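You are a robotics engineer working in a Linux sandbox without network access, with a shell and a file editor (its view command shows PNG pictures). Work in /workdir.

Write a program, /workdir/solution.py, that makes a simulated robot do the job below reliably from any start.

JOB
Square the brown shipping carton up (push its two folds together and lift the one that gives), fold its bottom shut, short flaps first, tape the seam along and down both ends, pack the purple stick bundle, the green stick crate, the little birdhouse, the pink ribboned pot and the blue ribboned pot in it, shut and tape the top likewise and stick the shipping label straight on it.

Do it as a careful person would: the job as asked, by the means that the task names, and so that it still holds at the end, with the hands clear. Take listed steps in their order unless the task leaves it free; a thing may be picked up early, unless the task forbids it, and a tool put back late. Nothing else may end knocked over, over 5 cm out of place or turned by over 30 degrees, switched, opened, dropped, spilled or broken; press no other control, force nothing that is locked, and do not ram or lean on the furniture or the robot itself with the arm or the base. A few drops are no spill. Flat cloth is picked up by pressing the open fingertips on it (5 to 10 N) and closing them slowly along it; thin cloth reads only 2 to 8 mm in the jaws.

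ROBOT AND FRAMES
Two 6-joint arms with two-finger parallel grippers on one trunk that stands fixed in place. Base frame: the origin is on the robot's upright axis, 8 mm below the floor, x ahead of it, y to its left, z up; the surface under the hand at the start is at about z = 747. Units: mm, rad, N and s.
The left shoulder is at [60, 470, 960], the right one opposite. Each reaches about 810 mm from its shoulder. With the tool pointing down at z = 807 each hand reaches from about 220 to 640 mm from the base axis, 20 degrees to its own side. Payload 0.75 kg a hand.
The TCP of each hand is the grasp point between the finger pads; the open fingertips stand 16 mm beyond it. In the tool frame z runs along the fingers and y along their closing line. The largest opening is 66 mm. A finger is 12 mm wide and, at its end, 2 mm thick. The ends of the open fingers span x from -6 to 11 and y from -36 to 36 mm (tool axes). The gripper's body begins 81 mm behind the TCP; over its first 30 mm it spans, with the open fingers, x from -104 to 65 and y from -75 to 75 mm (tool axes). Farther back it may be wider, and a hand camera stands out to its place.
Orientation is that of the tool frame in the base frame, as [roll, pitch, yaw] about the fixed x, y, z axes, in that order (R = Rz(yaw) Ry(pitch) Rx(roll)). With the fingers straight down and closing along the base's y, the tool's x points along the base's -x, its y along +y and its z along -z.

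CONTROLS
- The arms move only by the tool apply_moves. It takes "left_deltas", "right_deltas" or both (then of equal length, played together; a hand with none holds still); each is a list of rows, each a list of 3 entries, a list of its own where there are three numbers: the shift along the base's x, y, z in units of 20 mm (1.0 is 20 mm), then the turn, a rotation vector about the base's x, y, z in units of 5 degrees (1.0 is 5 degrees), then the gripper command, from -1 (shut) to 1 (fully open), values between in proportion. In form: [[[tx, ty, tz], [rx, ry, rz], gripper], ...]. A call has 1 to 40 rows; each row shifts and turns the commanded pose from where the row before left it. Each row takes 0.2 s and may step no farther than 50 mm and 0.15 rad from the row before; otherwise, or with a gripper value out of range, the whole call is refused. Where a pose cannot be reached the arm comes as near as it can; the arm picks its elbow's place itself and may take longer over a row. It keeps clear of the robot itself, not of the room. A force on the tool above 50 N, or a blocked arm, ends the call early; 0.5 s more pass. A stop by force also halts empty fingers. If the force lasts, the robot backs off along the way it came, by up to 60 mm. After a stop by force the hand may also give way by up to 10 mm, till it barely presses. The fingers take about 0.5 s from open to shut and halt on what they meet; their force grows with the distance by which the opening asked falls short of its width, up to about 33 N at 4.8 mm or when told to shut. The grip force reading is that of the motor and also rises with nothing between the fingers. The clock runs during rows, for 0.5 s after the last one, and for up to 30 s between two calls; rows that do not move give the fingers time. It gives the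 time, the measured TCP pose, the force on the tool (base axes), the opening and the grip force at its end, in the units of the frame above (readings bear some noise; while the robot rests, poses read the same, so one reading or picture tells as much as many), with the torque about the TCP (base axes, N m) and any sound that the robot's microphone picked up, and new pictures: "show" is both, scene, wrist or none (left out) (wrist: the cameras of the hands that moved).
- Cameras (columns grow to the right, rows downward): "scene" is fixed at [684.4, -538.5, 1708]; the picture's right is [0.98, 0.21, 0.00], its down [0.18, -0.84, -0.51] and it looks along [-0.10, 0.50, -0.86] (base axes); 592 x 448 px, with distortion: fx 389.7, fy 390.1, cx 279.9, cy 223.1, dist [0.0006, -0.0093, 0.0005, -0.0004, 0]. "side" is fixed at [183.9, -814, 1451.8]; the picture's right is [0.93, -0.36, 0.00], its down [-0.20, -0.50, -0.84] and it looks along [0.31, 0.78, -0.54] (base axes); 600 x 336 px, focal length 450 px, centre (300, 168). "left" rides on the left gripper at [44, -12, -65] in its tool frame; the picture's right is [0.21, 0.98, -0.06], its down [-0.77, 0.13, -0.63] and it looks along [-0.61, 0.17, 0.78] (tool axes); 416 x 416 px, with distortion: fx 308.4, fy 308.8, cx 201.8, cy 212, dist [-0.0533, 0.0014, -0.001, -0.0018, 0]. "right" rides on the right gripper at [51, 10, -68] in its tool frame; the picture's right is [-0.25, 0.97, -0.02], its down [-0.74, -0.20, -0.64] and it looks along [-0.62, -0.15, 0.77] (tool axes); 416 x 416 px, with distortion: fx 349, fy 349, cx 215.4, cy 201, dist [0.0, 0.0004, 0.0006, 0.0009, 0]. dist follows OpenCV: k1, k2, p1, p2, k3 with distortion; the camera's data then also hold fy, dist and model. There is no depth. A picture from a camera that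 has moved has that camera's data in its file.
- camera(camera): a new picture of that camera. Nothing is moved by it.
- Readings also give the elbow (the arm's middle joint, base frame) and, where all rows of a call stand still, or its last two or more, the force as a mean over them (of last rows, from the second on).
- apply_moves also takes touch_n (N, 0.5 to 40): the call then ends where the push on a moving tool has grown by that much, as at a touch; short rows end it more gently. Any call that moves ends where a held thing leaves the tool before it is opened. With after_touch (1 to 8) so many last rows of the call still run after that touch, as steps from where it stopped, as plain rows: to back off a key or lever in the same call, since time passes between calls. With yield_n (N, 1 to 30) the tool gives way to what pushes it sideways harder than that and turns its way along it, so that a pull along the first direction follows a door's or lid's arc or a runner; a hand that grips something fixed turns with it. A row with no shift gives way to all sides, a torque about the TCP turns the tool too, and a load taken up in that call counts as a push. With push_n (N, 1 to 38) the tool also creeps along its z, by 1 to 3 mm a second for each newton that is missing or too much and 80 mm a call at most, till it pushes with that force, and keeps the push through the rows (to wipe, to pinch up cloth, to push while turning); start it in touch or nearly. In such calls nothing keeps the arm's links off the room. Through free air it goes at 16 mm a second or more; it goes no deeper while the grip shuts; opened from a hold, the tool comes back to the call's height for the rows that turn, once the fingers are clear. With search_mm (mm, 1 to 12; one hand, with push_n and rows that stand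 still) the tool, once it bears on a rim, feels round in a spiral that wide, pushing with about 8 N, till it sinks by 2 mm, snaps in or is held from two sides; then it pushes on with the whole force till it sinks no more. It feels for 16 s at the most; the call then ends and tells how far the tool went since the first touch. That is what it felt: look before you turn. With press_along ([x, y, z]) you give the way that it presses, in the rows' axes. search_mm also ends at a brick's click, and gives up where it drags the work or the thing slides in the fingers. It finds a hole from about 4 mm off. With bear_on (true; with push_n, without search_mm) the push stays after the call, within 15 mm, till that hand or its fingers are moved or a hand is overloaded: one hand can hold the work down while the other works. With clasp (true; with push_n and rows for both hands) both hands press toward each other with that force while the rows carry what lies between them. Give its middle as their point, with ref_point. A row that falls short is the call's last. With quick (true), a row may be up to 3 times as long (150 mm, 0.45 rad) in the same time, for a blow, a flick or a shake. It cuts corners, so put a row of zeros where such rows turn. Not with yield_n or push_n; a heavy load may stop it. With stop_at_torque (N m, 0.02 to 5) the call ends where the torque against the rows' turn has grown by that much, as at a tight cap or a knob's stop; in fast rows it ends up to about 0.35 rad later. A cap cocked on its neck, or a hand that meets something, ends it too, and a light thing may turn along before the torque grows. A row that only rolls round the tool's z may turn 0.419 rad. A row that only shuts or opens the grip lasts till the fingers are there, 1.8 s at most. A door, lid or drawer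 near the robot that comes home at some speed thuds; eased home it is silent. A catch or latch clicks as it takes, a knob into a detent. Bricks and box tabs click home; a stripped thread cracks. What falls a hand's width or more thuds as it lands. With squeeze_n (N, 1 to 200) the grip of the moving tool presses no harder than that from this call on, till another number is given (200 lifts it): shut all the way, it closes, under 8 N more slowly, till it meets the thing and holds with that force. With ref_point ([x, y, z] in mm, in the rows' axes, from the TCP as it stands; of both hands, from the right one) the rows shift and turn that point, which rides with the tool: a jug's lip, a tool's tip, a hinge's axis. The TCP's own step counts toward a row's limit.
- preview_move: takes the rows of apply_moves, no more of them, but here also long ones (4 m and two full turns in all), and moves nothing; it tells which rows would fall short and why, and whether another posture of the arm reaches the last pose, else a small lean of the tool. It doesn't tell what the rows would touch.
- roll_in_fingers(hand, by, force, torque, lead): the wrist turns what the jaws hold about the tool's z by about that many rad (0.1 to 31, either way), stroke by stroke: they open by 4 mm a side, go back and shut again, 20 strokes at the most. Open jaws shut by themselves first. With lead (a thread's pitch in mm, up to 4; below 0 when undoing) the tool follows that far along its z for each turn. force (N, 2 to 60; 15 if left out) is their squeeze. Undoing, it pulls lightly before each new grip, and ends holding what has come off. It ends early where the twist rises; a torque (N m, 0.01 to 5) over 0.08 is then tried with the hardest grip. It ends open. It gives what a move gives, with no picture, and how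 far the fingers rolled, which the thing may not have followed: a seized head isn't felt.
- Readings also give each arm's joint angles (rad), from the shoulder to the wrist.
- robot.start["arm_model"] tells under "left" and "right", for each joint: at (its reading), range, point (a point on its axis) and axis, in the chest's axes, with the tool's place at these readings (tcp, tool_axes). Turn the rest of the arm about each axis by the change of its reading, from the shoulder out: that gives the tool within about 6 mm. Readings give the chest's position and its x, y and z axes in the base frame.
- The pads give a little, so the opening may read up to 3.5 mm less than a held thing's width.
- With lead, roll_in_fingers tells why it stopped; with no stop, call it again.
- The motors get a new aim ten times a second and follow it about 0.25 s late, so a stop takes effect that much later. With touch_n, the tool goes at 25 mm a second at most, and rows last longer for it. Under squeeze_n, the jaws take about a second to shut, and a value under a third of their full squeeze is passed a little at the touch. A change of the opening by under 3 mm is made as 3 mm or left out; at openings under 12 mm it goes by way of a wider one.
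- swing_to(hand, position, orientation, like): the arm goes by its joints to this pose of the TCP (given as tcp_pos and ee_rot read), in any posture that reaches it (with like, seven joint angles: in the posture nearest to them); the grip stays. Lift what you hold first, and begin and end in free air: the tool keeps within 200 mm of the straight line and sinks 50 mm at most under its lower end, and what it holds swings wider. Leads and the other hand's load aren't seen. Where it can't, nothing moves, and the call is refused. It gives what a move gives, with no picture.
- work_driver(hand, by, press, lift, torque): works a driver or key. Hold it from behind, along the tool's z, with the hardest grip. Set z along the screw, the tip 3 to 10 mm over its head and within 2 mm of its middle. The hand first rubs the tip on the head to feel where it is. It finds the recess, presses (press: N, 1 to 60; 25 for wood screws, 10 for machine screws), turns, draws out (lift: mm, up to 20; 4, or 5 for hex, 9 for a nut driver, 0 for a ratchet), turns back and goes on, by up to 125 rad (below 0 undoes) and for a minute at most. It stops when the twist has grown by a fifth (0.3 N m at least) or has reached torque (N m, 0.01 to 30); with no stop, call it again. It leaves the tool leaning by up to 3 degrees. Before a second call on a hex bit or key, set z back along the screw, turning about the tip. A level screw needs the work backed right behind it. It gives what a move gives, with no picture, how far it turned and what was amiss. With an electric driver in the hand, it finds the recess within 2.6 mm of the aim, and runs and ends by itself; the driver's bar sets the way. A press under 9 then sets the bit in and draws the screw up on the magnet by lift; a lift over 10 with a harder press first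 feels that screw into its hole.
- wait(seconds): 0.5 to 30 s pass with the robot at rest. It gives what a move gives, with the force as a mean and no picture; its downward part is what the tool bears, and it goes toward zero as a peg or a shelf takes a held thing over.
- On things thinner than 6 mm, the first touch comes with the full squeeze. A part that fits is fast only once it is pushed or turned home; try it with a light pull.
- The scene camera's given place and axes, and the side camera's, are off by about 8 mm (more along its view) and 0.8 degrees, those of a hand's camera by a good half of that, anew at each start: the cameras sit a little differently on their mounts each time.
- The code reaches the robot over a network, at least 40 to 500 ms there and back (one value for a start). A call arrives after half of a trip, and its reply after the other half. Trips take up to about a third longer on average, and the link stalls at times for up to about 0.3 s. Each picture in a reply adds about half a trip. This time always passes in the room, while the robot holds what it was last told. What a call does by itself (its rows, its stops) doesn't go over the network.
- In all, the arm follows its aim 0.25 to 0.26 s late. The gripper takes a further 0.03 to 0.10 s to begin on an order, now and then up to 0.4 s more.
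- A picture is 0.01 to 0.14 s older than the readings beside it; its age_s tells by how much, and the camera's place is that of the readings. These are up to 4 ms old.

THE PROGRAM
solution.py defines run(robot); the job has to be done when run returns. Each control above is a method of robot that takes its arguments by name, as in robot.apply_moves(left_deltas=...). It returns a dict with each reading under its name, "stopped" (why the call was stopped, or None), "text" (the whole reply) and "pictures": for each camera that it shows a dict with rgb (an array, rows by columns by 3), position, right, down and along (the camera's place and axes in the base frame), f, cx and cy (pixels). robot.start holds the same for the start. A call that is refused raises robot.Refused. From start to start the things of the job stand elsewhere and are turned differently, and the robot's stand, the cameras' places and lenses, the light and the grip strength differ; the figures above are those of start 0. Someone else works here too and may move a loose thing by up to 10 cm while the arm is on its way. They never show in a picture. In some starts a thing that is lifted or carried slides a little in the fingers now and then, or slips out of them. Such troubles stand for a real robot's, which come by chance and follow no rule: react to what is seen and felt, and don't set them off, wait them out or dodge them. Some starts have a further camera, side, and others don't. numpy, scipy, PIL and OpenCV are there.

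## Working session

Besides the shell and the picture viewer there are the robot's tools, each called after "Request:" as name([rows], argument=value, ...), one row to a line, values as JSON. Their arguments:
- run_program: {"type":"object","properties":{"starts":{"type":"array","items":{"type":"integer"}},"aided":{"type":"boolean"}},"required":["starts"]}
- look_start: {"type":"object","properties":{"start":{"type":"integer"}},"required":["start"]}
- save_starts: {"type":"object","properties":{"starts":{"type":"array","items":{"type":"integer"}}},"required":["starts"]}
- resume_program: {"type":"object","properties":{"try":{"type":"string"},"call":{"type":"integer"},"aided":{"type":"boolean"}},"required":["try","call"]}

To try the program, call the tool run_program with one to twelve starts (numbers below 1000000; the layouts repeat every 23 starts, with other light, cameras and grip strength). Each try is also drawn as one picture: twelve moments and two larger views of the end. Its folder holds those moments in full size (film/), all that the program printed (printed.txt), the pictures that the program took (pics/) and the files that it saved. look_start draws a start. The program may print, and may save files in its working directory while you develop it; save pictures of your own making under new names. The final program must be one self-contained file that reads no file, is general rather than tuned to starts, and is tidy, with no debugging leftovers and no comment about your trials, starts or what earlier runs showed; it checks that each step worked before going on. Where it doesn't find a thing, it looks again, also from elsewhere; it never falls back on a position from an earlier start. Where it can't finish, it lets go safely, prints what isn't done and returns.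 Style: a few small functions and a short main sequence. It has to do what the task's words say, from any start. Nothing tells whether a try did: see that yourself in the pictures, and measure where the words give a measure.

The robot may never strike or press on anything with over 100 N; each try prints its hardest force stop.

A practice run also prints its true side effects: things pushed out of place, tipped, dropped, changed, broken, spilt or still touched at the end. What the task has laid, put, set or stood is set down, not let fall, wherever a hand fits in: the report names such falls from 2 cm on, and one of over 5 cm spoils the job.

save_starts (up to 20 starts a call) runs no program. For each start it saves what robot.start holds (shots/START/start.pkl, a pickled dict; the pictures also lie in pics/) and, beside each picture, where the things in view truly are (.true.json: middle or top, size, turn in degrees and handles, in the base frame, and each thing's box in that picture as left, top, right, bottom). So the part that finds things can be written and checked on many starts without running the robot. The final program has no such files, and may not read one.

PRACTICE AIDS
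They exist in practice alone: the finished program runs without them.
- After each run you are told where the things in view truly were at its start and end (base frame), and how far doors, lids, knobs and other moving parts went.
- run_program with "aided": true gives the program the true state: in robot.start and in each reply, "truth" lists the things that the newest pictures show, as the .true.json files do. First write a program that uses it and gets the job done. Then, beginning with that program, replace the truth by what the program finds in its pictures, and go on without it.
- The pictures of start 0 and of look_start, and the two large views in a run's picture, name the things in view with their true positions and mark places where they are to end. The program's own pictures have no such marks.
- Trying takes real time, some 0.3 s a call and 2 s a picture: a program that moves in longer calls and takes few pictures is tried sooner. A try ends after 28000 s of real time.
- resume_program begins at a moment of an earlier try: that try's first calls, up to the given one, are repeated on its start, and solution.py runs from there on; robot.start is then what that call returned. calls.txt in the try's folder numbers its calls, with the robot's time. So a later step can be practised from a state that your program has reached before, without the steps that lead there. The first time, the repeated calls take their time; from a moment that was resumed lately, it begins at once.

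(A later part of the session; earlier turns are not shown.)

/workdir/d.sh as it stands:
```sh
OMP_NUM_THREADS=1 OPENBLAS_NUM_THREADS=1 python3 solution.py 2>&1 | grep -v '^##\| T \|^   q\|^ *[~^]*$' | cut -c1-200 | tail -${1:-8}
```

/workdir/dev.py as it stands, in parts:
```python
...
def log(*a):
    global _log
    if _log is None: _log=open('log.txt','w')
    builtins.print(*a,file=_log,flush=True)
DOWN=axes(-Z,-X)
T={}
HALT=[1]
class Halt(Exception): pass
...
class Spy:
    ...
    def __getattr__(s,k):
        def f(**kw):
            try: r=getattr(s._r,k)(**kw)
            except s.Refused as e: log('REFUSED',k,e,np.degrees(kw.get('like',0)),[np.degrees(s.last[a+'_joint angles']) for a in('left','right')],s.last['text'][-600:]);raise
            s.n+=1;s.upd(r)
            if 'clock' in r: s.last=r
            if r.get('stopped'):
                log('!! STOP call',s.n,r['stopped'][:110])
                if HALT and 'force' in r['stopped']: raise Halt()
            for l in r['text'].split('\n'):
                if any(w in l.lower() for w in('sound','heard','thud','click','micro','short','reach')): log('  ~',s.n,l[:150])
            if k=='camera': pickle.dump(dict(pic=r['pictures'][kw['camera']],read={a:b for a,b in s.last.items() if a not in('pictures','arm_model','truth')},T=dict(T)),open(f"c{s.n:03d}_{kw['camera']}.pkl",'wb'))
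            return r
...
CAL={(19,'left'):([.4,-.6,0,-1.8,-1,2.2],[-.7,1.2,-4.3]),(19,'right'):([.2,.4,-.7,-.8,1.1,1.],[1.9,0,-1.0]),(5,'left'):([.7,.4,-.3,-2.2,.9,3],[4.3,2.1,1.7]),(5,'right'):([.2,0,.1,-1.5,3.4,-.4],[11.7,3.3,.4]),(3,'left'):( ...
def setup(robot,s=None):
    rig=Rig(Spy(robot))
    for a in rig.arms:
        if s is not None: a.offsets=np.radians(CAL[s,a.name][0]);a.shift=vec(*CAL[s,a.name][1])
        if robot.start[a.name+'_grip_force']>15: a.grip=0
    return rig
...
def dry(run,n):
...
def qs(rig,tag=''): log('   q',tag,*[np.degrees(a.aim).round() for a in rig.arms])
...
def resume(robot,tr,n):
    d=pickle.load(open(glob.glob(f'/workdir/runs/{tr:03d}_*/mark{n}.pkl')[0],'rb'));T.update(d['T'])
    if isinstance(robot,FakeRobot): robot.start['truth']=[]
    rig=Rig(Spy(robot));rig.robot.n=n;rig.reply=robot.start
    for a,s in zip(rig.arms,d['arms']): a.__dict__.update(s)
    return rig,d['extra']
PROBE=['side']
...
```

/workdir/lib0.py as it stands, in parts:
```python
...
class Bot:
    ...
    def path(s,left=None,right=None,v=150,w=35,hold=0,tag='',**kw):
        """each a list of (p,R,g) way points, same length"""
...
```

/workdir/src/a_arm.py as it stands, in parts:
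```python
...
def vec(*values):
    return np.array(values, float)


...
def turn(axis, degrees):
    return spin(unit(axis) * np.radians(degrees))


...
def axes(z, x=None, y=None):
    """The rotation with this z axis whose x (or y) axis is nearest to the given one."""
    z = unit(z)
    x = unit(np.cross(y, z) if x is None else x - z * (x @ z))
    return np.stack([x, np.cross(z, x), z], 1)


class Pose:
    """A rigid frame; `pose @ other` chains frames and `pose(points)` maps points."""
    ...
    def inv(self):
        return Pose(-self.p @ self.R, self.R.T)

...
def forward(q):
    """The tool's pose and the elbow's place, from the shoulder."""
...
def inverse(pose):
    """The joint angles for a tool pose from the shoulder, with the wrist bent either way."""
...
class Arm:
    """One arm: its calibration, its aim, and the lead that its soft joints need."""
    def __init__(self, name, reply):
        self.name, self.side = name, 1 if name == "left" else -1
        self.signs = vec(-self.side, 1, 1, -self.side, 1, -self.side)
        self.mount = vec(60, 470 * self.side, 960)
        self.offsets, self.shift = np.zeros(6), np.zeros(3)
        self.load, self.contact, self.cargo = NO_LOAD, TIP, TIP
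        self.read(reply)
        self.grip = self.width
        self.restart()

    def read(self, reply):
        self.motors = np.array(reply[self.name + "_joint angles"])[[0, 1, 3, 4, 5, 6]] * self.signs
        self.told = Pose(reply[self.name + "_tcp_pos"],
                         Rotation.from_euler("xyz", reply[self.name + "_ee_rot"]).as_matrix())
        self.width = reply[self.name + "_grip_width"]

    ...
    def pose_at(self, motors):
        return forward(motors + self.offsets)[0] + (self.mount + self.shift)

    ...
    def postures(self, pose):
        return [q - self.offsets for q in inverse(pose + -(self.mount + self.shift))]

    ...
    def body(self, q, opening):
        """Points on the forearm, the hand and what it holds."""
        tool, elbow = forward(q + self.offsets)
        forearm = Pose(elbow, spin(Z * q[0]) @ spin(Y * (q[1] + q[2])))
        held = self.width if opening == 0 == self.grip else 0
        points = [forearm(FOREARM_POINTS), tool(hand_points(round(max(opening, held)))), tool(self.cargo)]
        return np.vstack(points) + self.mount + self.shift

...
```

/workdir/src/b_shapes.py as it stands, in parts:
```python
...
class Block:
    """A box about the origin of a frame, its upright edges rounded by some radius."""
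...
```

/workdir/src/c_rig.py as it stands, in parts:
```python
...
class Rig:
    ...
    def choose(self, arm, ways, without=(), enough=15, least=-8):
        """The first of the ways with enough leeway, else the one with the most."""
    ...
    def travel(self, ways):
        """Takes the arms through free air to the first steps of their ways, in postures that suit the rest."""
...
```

View /workdir/tmp/m.png

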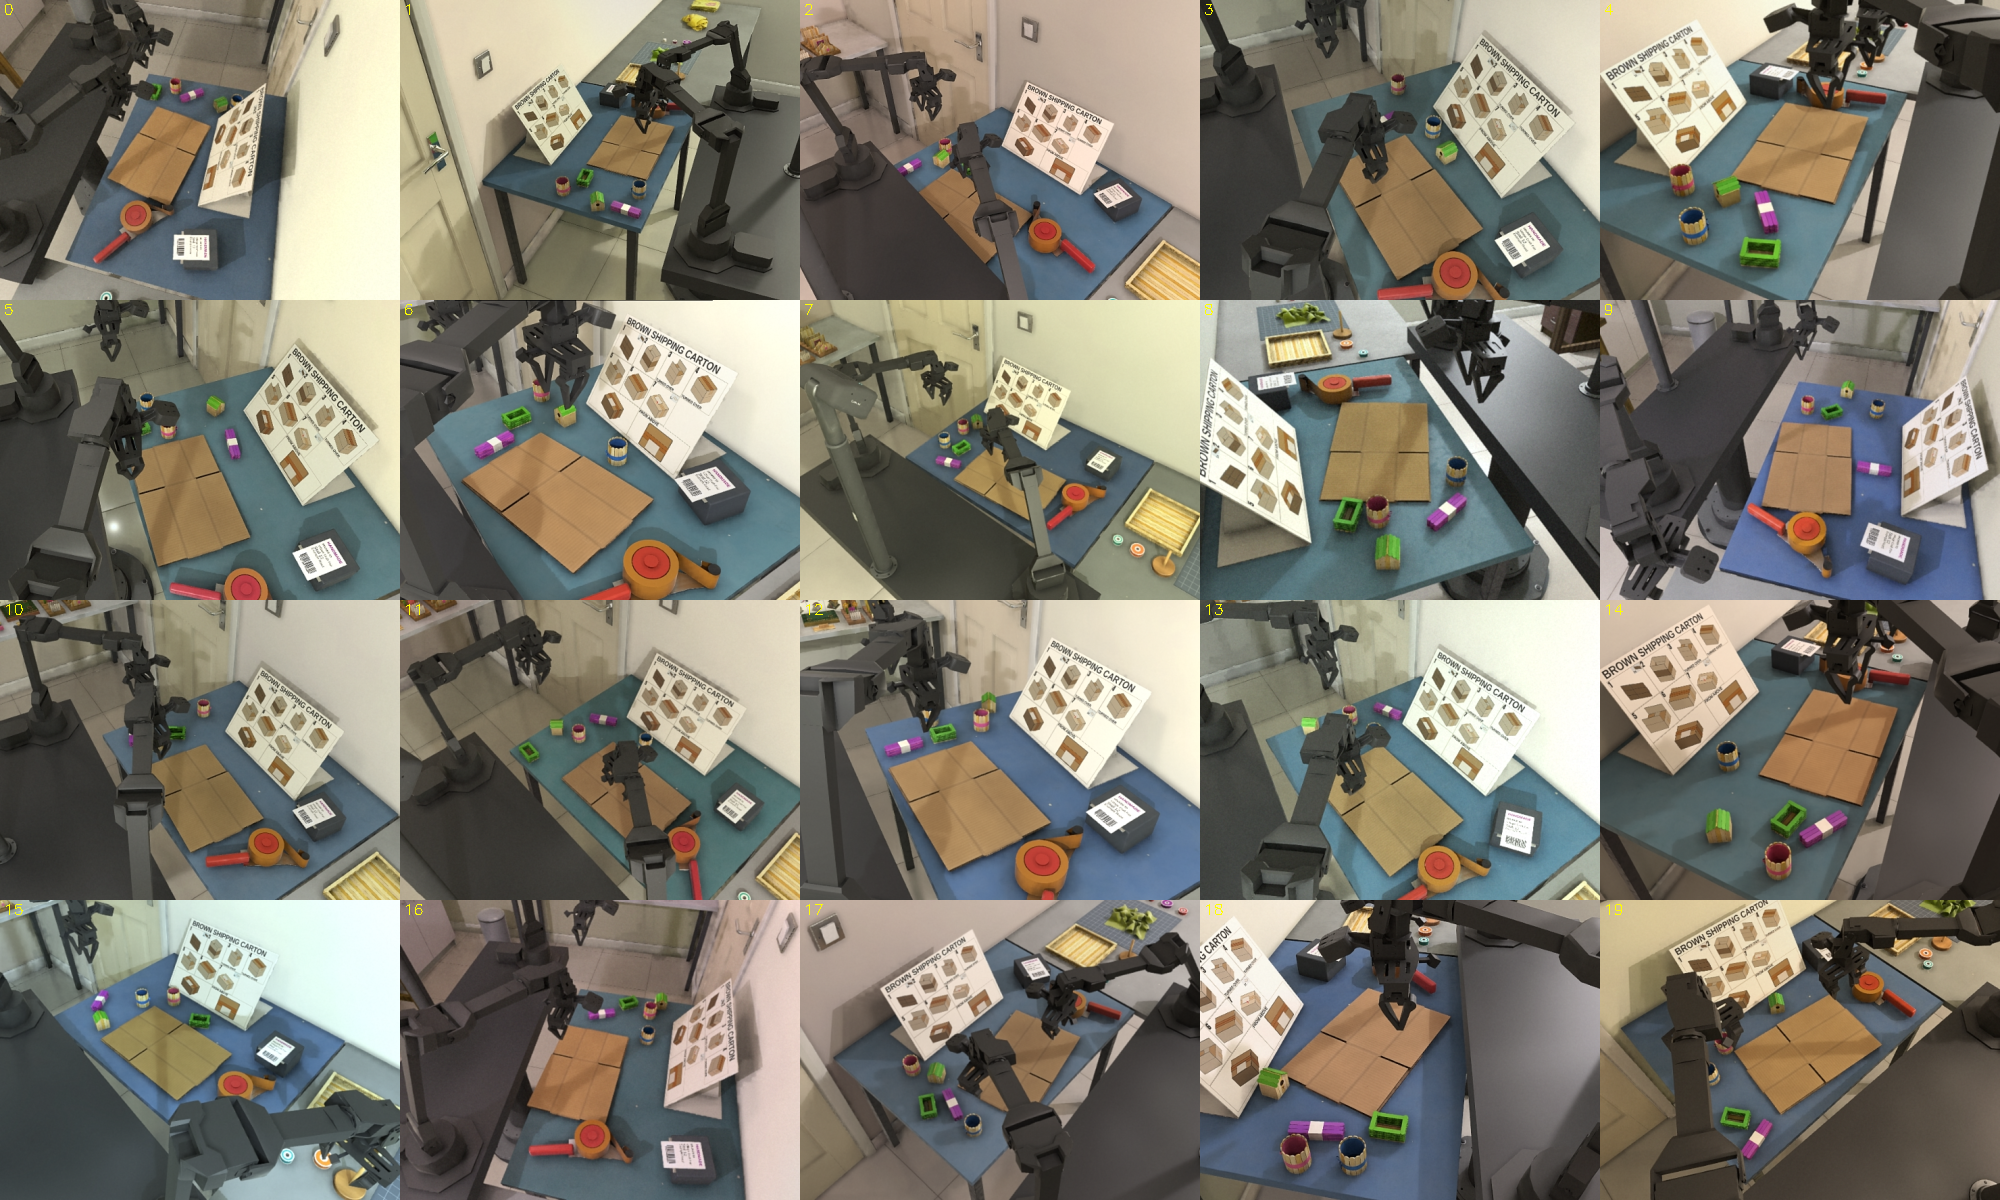

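```bash
cd /workdir && python3 - <<'E'
s=open('src/a_arm.py').read()
s=s.replace("self.offsets, self.shift = np.zeros(6), np.zeros(3)","self.base, self.offsets = Pose(self.mount), np.zeros(6)")
s=s.replace("return forward(motors + self.offsets)[0] + (self.mount + self.shift)","return self.base @ forward(motors + self.offsets)[0]")
s=s.replace("inverse(pose + -(self.mount + self.shift))","inverse(self.base.inv @ pose)")
s=s.replace("return np.vstack(points) + self.mount + self.shift","return self.base(np.vstack(points))")
open('src/a_arm.py','w').write(s)
s=open('dev.py').read()
s=s.replace("a.shift=vec(*CAL[s,a.name][1])","a.base=Pose(a.mount+CAL[s,a.name][1])")
s=s.replace("a.__dict__.update(s)\n","a.__dict__.update(s);a.base=Pose(a.mount+s['shift']) if 'shift' in s and 'base' not in s else a.base\n")
open('dev.py','w').write(s)
E
cat > solution.py <<'E'
import sys; sys.path.insert(0,'/workdir')
from dev import *
SURVEY=[((330,330,1150),(400,330,740),0),((500,330,1130),(580,300,740),-40),((400,80,1150),(460,60,740),50),((330,60,1150),(640,40,760),0),
((280,330,1120),(620,130,770),70),((450,350,1080),(700,80,790),-70),((400,-30,1050),(720,40,810),130),((450,150,1000),(750,30,830),180),
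((300,150,980),(720,40,820),-130),((480,20,1100),(700,40,790),-90),((380,-120,1020),(720,30,820),170),((380,230,950),(720,50,810),20)]
def camera_pose(p): return Pose(p['position'],axes(p['along'],p['right']))
@halting
def run(robot):
    rig=setup(robot);rig.room={'table':[Block(Pose((500,0,735)),(2000,2000,200))],'back':[Block(Pose((900,0,735)),(520,2000,600))]}
    out=[]
    park=lambda a:[Pose((290,400*a.side,1050),DOWN)]
    rig.travel({a:park(a) for a in rig.arms})
    def snap(c):
        p=rig.robot.camera(camera=c)['pictures'][c];out.append((c,p,{k:v for k,v in rig.reply.items() if k[:4] in('left','righ')}))
    for c in robot.start['pictures']:
        if c in('scene','side'): snap(c)
    for a in rig.arms:
        mount=Arm(a.name,robot.start).told.inv@camera_pose(robot.start['pictures'][a.name]);m=vec(1,a.side,1)
        for frm,at,roll in SURVEY:
            frm,at=m*frm,m*at
            try: w=rig.choose(a,([Pose(frm,axes(at-frm,y=-Z)@turn(Z,180+a.side*(roll+r)))@mount.inv] for r in(0,25,-25,50,-50)),enough=20,least=10)
            except Trouble: log('skip',a.name,frm);continue
            rig.travel({a:w});rig.go(a,None);snap(a.name);qs(rig)
        rig.travel({a:park(a)})
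    pickle.dump(dict(V=out,T=T,start={k:v for k,v in robot.start.items()}),open('survey.pkl','wb'))
if __name__=='__main__': dry(run,19)
E
sed -i "s/            if k=='camera': pickle.dump/            if k=='camera' and KEEP: pickle.dump/; s/^HALT=\[1\]/HALT=[1];KEEP=[1]/" dev.py; sed -i 's/^def camera_pose/KEEP.clear()\ndef camera_pose/' solution.py; sh d.sh; cat /tmp/dry/log.txt | cut -c1-100
```

```text
skip left [ 400.   80. 1150.]
skip left [ 380. -120. 1020.]
skip right [ 400.  -80. 1150.]
skip right [ 380.  120. 1020.]
   q  [-14.   3.  90. -23. 107. -21.] [ 17. -23. 114.   0.  88.  17.]
   q  [ -6.  33.  50. -34. 108. -35.] [ 17. -23. 114.   0.  88.  17.]
skip left [ 400.   80. 1150.]
   q  [-49.  26.  50.  -9.  90. -47.] [ 17. -23. 114.   0.  88.  17.]
   q  [-58. -17. 119.  47.  75.  34.] [ 17. -23. 114.   0.  88.  17.]
   q  [ -2.  20.  83. -51.  86.  19.] [ 17. -23. 114.   0.  88.  17.]
   q  [-68.  56.  50. -86. -83. -87.] [ 17. -23. 114.   0.  88.  17.]
   q  [ -31.   28.  113.   23.  -53. -132.] [ 17. -23. 114.   0.  88.  17.]
   q  [ -51.   22.  139.   -9.  -78. -112.] [ 17. -23. 114.   0.  88.  17.]
   q  [ -43.   29.   68.   -7.   32. -103.] [ 17. -23. 114.   0.  88.  17.]
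skip left [ 380. -120. 1020.]
   q  [-44.  12. 110.  36.  34. -10.] [ 17. -23. 114.   0.  88.  17.]
   q  [-17. -23. 114.   0.  88. -17.] [ 13.   4.  89.  20. 107.  23.]
   q  [-17. -23. 114.   0.  88. -17.] [  5.  34.  48.  31. 110.  37.]
skip right [ 400.  -80. 1150.]
   q  [-17. -23. 114.   0.  88. -17.] [49. 27. 48.  7. 93. 50.]
   q  [-17. -23. 114.   0.  88. -17.] [ 59. -16. 119. -50.  73. -29.]
   q  [-17. -23. 114.   0.  88. -17.] [  2.  21.  81.  48.  85. -15.]
   q  [-17. -23. 114.   0.  88. -17.] [ 68.  56.  52.  86. -80.  91.]
   q  [-17. -23. 114.   0.  88. -17.] [ 30.  28. 113. -26. -51. 137.]
   q  [-17. -23. 114.   0.  88. -17.] [ 50.  22. 139.   7. -75. 115.]
   q  [-17. -23. 114.   0.  88. -17.] [ 42.  29.  68.   8.  35. 104.]
skip right [ 380.  120. 1020.]
   q  [-17. -23. 114.   0.  88. -17.] [ 44.  13. 108. -40.  35.  16.]
```

Request:
run_program(starts=[2,3,6,19], aided=true)

```text
start 2: the program ran to its end; ended at 231 s after 120 calls; force stops 0; side effects: none; picture: runs/075_start2/film.png
truly, at the start (base frame, mm): purple stick bundle middle [250.0, 453.0, 745.0], turned 4.0 degrees; brown shipping carton inside top [237.0, 195.0, 821.0], turned -79.0 degrees; green stick crate middle [447.0, 301.0, 749.0], turned 70.0 degrees; little birdhouse middle [378.0, 403.0, 764.0], turned 108.0 degrees; pink ribboned pot middle [431.0, 450.0, 763.0], turned 63.0 degrees; blue ribboned pot middle [526.0, 440.0, 763.0], turned -73.0 degrees; shipping label middle [713.0, -205.0, 808.0], turned -102.0 degrees; brown shipping carton back wall middle [314.0, 37.0, 744.0], turned to 178.0 degrees (shut 90.0, open 0.0); brown shipping carton back bottom flap middle [222.0, 19.0, 744.0], turned to 0.0 degrees (shut 90.0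, open 0.0); brown shipping carton right bottom flap middle [232.0, -15.0, 738.0], turned to -0.0 degrees (shut 90.0, open 0.0); brown shipping carton back top flap middle [406.0, 55.0, 744.0], turned to 0.0 degrees (shut 90.0, open 0.0); brown shipping carton right top flap middle [409.0, 20.0, 738.0], turned to -0.0 degrees (shut 90.0, open 0.0); brown shipping carton left wall middle [274.0, 238.0, 742.0], turned to 2.0 degrees (shut 90.0, open 0.0); brown shipping carton left bottom flap middle [185.0, 220.0, 742.0], turned to 0.0 degrees (shut 90.0, open 0.0); brown shipping carton front top flap middle [372.0, 222.0, 735.0], turned to 0.0 degrees (shut 90.0, open 0.0); brown shipping carton left top flap middle [362.0, 256.0, 742.0], turned to 0.0 degrees (shut 90.0, open 0.0)
truly, at the end (base frame, mm): purple stick bundle middle [250.0, 453.0, 745.0], turned 4.0 degrees; brown shipping carton inside top [237.0, 195.0, 821.0], turned -79.0 degrees; green stick crate middle [447.0, 301.0, 749.0], turned 70.0 degrees; little birdhouse middle [378.0, 403.0, 764.0], turned 108.0 degrees; pink ribboned pot middle [431.0, 450.0, 763.0], turned 63.0 degrees; blue ribboned pot middle [526.0, 440.0, 763.0], turned -73.0 degrees; shipping label middle [713.0, -205.0, 808.0], turned -102.0 degrees; teal satin reel middle [416.0, -452.0, 741.0], turned -86.0 degrees; brown shipping carton left top flap middle [362.0, 256.0, 742.0], turned to 0.0 degrees (shut 90.0, open 0.0); brown shipping carton left wall middle [274.0, 238.0, 742.0], turned to 2.0 degrees (shut 90.0, open 0.0); orange satin reel middle [427.0, -529.0, 741.0], turned -86.0 degrees; brown shipping carton front top flap middle [372.0, 222.0, 735.0], turned to 0.0 degrees (shut 90.0, open 0.0); brown shipping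 carton left bottom flap middle [185.0, 220.0, 742.0], turned to 0.0 degrees (shut 90.0, open 0.0); red tape gun middle [437.0, -189.0, 762.0], turned 89.0 degrees; ribbon post middle [430.0, -634.0, 787.0], turned -86.0 degrees
truly, parts that move: brown shipping carton back wall turns from 90 (shut) to 0 (open) degrees: 178 at the start, 178 to 178 on the way, 178 at the end; brown shipping carton back bottom flap turns from 90 (shut) to 0 (open) degrees: 0 at the start, 0 to 0 on the way, 0 at the end; brown shipping carton right bottom flap turns from 90 (shut) to 0 (open) degrees: -0 at the start, -0 to -0 on the way, -0 at the end; brown shipping carton back top flap turns from 90 (shut) to 0 (open) degrees: 0 at the start, 0 to 0 on the way, 0 at the end; brown shipping carton right top flap turns from 90 (shut) to 0 (open) degrees: -0 at the start, -0 to -0 on the way, -0 at the end; brown shipping carton left wall turns from 90 (shut) to 0 (open) degrees: 2 at the start, 2 to 2 on the way, 2 at the end; brown shipping carton left bottom flap turns from 90 (shut) to 0 (open) degrees: 0 at the start, 0 to 0 on the way, 0 at the end; brown shipping carton front top flap turns from 90 (shut) to 0 (open) degrees: 0 at the start, 0 to 0 on the way, 0 at the end

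start 3: the program ran to its end; ended at 202 s after 101 calls; force stops 0; side effects: none; picture: runs/075_start3/film.png
truly, at the start (base frame, mm): brown shipping carton middle [426.0, 45.0, 751.0], turned -79.0 degrees; purple stick bundle middle [480.0, 260.0, 762.0], turned 16.0 degrees; brown shipping carton inside top [382.0, 36.0, 838.0], turned -79.0 degrees; green stick crate middle [330.0, 310.0, 766.0], turned 40.0 degrees; little birdhouse middle [627.0, 61.0, 781.0], turned -77.0 degrees; pink ribboned pot middle [587.0, 408.0, 780.0], turned 41.0 degrees; blue ribboned pot middle [626.0, 169.0, 780.0], turned 161.0 degrees; shipping label middle [665.0, -301.0, 825.0], turned -83.0 degrees; brown shipping carton back bottom flap middle [368.0, -140.0, 761.0], turned to 0.0 degrees (shut 90.0, open 0.0); brown shipping carton front bottom flap middle [334.0, 26.0, 751.0], turned to 0.0 degrees (shut 90.0, open 0.0); brown shipping carton back wall middle [460.0, -122.0, 761.0], turned to 178.0 degrees (shut 90.0, open 0.0); brown shipping carton left bottom flap middle [331.0, 61.0, 758.0], turned to 0.0 degrees (shut 90.0, open 0.0); brown shipping carton right bottom flap middle [378.0, -174.0, 754.0], turned to -0.0 degrees (shut 90.0, open 0.0); brown shipping carton left wall middle [419.0, 79.0, 758.0], turned to 2.0 degrees (shut 90.0, open 0.0); brown shipping carton back top flap middle [552.0, -103.0, 761.0], turned to 0.0 degrees (shut 90.0, open 0.0); brown shipping carton front top flap middle [518.0, 63.0, 751.0], turned to 0.0 degrees (shut 90.0, open 0.0)
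truly, at the end (base frame, mm): purple stick bundle middle [480.0, 260.0, 762.0], turned 16.0 degrees; brown shipping carton inside top [382.0, 36.0, 838.0], turned -79.0 degrees; green stick crate middle [330.0, 310.0, 766.0], turned 40.0 degrees; little birdhouse middle [627.0, 61.0, 781.0], turned -77.0 degrees; pink ribboned pot middle [587.0, 408.0, 780.0], turned 41.0 degrees; blue ribboned pot middle [626.0, 169.0, 780.0], turned 161.0 degrees; shipping label middle [665.0, -301.0, 825.0], turned -83.0 degrees; red tape gun middle [444.0, -306.0, 779.0], turned -13.0 degrees; teal satin reel middle [423.0, -540.0, 758.0], turned -39.0 degrees; brown shipping carton right bottom flap middle [378.0, -174.0, 754.0], turned to -0.0 degrees (shut 90.0, open 0.0); brown shipping carton back bottom flap middle [368.0, -140.0, 761.0], turned to 0.0 degrees (shut 90.0, open 0.0); orange satin reel middle [439.0, -660.0, 758.0], turned -119.0 degrees; brown shipping carton back wall middle [460.0, -122.0, 761.0], turned to 178.0 degrees (shut 90.0, open 0.0)
truly, parts that move: brown shipping carton back bottom flap turns from 90 (shut) to 0 (open) degrees: 0 at the start, 0 to 0 on the way, 0 at the end; brown shipping carton front bottom flap turns from 90 (shut) to 0 (open) degrees: 0 at the start, 0 to 0 on the way, 0 at the end; brown shipping carton back wall turns from 90 (shut) to 0 (open) degrees: 178 at the start, 178 to 178 on the way, 178 at the end; brown shipping carton left bottom flap turns from 90 (shut) to 0 (open) degrees: 0 at the start, 0 to 0 on the way, 0 at the end; brown shipping carton right bottom flap turns from 90 (shut) to 0 (open) degrees: -0 at the start, -0 to -0 on the way, -0 at the end; brown shipping carton left wall turns from 90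 (shut) to 0 (open) degrees: 2 at the start, 2 to 2 on the way, 2 at the end; brown shipping carton back top flap turns from 90 (shut) to 0 (open) degrees: 0 at the start, 0 to 0 on the way, 0 at the end; brown shipping carton front top flap turns from 90 (shut) to 0 (open) degrees: 0 at the start, 0 to 0 on the way, 0 at the end

start 6: the program ran to its end; ended at 195 s after 119 calls; force stops 0; side effects: none; picture: runs/075_start6/film.png
truly, at the start (base frame, mm): brown shipping carton middle [394.0, -118.0, 735.0], turned -81.0 degrees; purple stick bundle middle [375.0, 45.0, 746.0], turned -174.0 degrees; brown shipping carton inside top [350.0, -125.0, 822.0], turned -81.0 degrees; green stick crate middle [484.0, 112.0, 750.0], turned 178.0 degrees; little birdhouse middle [602.0, 25.0, 765.0], turned -90.0 degrees; pink ribboned pot middle [617.0, 179.0, 764.0], turned 133.0 degrees; blue ribboned pot middle [606.0, -208.0, 764.0], turned -114.0 degrees; shipping label middle [651.0, -456.0, 809.0], turned -107.0 degrees; brown shipping carton left wall middle [389.0, -83.0, 742.0], turned to 2.0 degrees (shut 90.0, open 0.0); brown shipping carton left bottom flap middle [300.0, -97.0, 742.0], turned to 0.0 degrees (shut 90.0, open 0.0); brown shipping carton back wall middle [419.0, -286.0, 745.0], turned to 178.0 degrees (shut 90.0, open 0.0); brown shipping carton back bottom flap middle [326.0, -300.0, 745.0], turned to 0.0 degrees (shut 90.0, open 0.0); brown shipping carton right wall middle [424.0, -321.0, 738.0], turned to 2.0 degrees (shut 90.0, open 0.0); brown shipping carton left top flap middle [477.0, -70.0, 742.0], turned to 0.0 degrees (shut 90.0, open 0.0); brown shipping carton right bottom flap middle [335.0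, -334.0, 738.0], turned to -0.0 degrees (shut 90.0, open 0.0); brown shipping carton back top flap middle [512.0, -272.0, 745.0], turned to 0.0 degrees (shut 90.0, open 0.0)
truly, at the end (base frame, mm): purple stick bundle middle [375.0, 45.0, 746.0], turned -174.0 degrees; brown shipping carton inside top [350.0, -125.0, 822.0], turned -81.0 degrees; green stick crate middle [484.0, 112.0, 750.0], turned 178.0 degrees; little birdhouse middle [602.0, 25.0, 765.0], turned -90.0 degrees; pink ribboned pot middle [617.0, 179.0, 764.0], turned 133.0 degrees; blue ribboned pot middle [606.0, -208.0, 764.0], turned -114.0 degrees; shipping label middle [651.0, -456.0, 809.0], turned -107.0 degrees; brown shipping carton right bottom flap middle [335.0, -334.0, 738.0], turned to -0.0 degrees (shut 90.0, open 0.0); brown shipping carton back bottom flap middle [326.0, -300.0, 745.0], turned to 0.0 degrees (shut 90.0, open 0.0); red tape gun middle [382.0, -518.0, 763.0], turned -17.0 degrees; brown shipping carton right wall middle [424.0, -321.0, 738.0], turned to 2.0 degrees (shut 90.0, open 0.0); brown shipping carton back wall middle [419.0, -286.0, 745.0], turned to 178.0 degrees (shut 90.0, open 0.0); brown shipping carton right top flap middle [513.0, -307.0, 738.0], turned to -0.0 degrees (shut 90.0, open 0.0); brown shipping carton back top flap middle [512.0, -272.0, 745.0], turned to 0.0 degrees (shut 90.0, open 0.0); brown shipping carton front bottom flap middle [301.0, -132.0, 735.0], turned to 0.0 degrees (shut 90.0, open 0.0); brown shipping carton left bottom flap middle [300.0, -97.0, 742.0], turned to 0.0 degrees (shut 90.0, open 0.0)
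truly, parts that move: brown shipping carton left wall turns from 90 (shut) to 0 (open) degrees: 2 at the start, 2 to 2 on the way, 2 at the end; brown shipping carton left bottom flap turns from 90 (shut) to 0 (open) degrees: 0 at the start, 0 to 0 on the way, 0 at the end; brown shipping carton back wall turns from 90 (shut) to 0 (open) degrees: 178 at the start, 178 to 178 on the way, 178 at the end; brown shipping carton back bottom flap turns from 90 (shut) to 0 (open) degrees: 0 at the start, 0 to 0 on the way, 0 at the end; brown shipping carton right wall turns from 90 (shut) to 0 (open) degrees: 2 at the start, 2 to 2 on the way, 2 at the end; brown shipping carton left top flap turns from 90 (shut) to 0 (open) degrees: 0 at the start, 0 to 0 on the way, 0 at the end; brown shipping carton right bottom flap turns from 90 (shut) to 0 (open) degrees: -0 at the start, -0 to -0 on the way, -0 at the end; brown shipping carton back top flap turns from 90 (shut) to 0 (open) degrees: 0 at the start, 0 to 0 on the way, 0 at the end

start 19: the program ran to its end; ended at 176 s after 101 calls; force stops 0; side effects: none; picture: runs/075_start19/film.png
truly, at the start (base frame, mm): brown shipping carton middle [426.0, 81.0, 737.0], turned -95.0 degrees; purple stick bundle middle [285.0, 307.0, 747.0], turned -72.0 degrees; brown shipping carton inside top [381.0, 85.0, 824.0], turned -95.0 degrees; green stick crate middle [371.0, 316.0, 751.0], turned -141.0 degrees; little birdhouse middle [620.0, -34.0, 766.0], turned -118.0 degrees; pink ribboned pot middle [599.0, 199.0, 766.0], turned 133.0 degrees; blue ribboned pot middle [535.0, 296.0, 766.0], turned -168.0 degrees; shipping label middle [673.0, -326.0, 811.0], turned -99.0 degrees;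 brown shipping carton back wall middle [411.0, -88.0, 747.0], turned to 178.0 degrees (shut 90.0, open 0.0); brown shipping carton back bottom flap middle [318.0, -80.0, 747.0], turned to 0.0 degrees (shut 90.0, open 0.0); brown shipping carton back top flap middle [505.0, -96.0, 747.0], turned to 0.0 degrees (shut 90.0, open 0.0); red tape gun middle [426.0, -342.0, 764.0], turned 0.0 degrees; brown shipping carton front bottom flap middle [332.0, 89.0, 737.0], turned to 0.0 degrees (shut 90.0, open 0.0); brown shipping carton front top flap middle [519.0, 74.0, 737.0], turned to 0.0 degrees (shut 90.0, open 0.0); brown shipping carton left wall middle [428.0, 116.0, 744.0], turned to 2.0 degrees (shut 90.0, open 0.0); brown shipping carton left bottom flap middle [339.0, 124.0, 744.0], turned to 0.0 degrees (shut 90.0, open 0.0)
truly, at the end (base frame, mm): brown shipping carton middle [426.0, 81.0, 737.0], turned -95.0 degrees; purple stick bundle middle [285.0, 307.0, 747.0], turned -72.0 degrees; brown shipping carton inside top [381.0, 85.0, 824.0], turned -95.0 degrees; green stick crate middle [371.0, 316.0, 751.0], turned -141.0 degrees; little birdhouse middle [620.0, -34.0, 766.0], turned -118.0 degrees; pink ribboned pot middle [599.0, 199.0, 766.0], turned 133.0 degrees; blue ribboned pot middle [535.0, 296.0, 766.0], turned -168.0 degrees; shipping label middle [673.0, -326.0, 811.0], turned -99.0 degrees; red tape gun middle [426.0, -342.0, 764.0], turned 0.0 degrees; teal satin reel middle [398.0, -612.0, 743.0], turned -121.0 degrees; brown shipping carton left bottom flap middle [339.0, 124.0, 744.0], turned to 0.0 degrees (shut 90.0, open 0.0); brown shipping carton right bottom flap middle [319.0, -115.0, 740.0], turned to -0.0 degrees (shut 90.0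, open 0.0); orange satin reel middle [442.0, -655.0, 743.0], turned -88.0 degrees; brown shipping carton right wall middle [408.0, -123.0, 740.0], turned to 2.0 degrees (shut 90.0, open 0.0); brown shipping carton left wall middle [428.0, 116.0, 744.0], turned to 2.0 degrees (shut 90.0, open 0.0); brown shipping carton front bottom flap middle [332.0, 89.0, 737.0], turned to 0.0 degrees (shut 90.0, open 0.0)
truly, parts that move: brown shipping carton back wall turns from 90 (shut) to 0 (open) degrees: 178 at the start, 178 to 178 on the way, 178 at the end; brown shipping carton back bottom flap turns from 90 (shut) to 0 (open) degrees: 0 at the start, 0 to 0 on the way, 0 at the end; brown shipping carton back top flap turns from 90 (shut) to 0 (open) degrees: 0 at the start, 0 to 0 on the way, 0 at the end; brown shipping carton front bottom flap turns from 90 (shut) to 0 (open) degrees: 0 at the start, 0 to 0 on the way, 0 at the end; brown shipping carton front top flap turns from 90 (shut) to 0 (open) degrees: 0 at the start, 0 to 0 on the way, 0 at the end; brown shipping carton left wall turns from 90 (shut) to 0 (open) degrees: 2 at the start, 2 to 2 on the way, 2 at the end; brown shipping carton left bottom flap turns from 90 (shut) to 0 (open) degrees: 0 at the start, 0 to 0 on the way, 0 at the end; brown shipping carton left top flap turns from 90 (shut) to 0 (open) degrees: 0 at the start, 0 to 0 on the way, 0 at the end
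```

```bash
cd /workdir && cp solution.py tmp/survey1.py; ls -d runs/075*; grep -h 'HALT\|STOP\|REF' runs/075*/log.txt; python3 - <<'E'
import pickle,cv2,numpy as np
ims=[]
for s in(3,19):
    d=pickle.load(open(f'runs/075_start{s}/survey.pkl','rb'));v=[cv2.resize(p['rgb'][::-1,::-1,::-1],(200,200),interpolation=cv2.INTER_AREA) for c,p,r in d['V'] if c in('left','right')];ims+=(v+[v[0]*0]*9)[:20]
cv2.imwrite('tmp/m.png',np.vstack([np.hstack(ims[i:i+10]) for i in range(0,40,10)]))
E
```

```text
runs/075_start19
runs/075_start2
runs/075_start3
runs/075_start6
```

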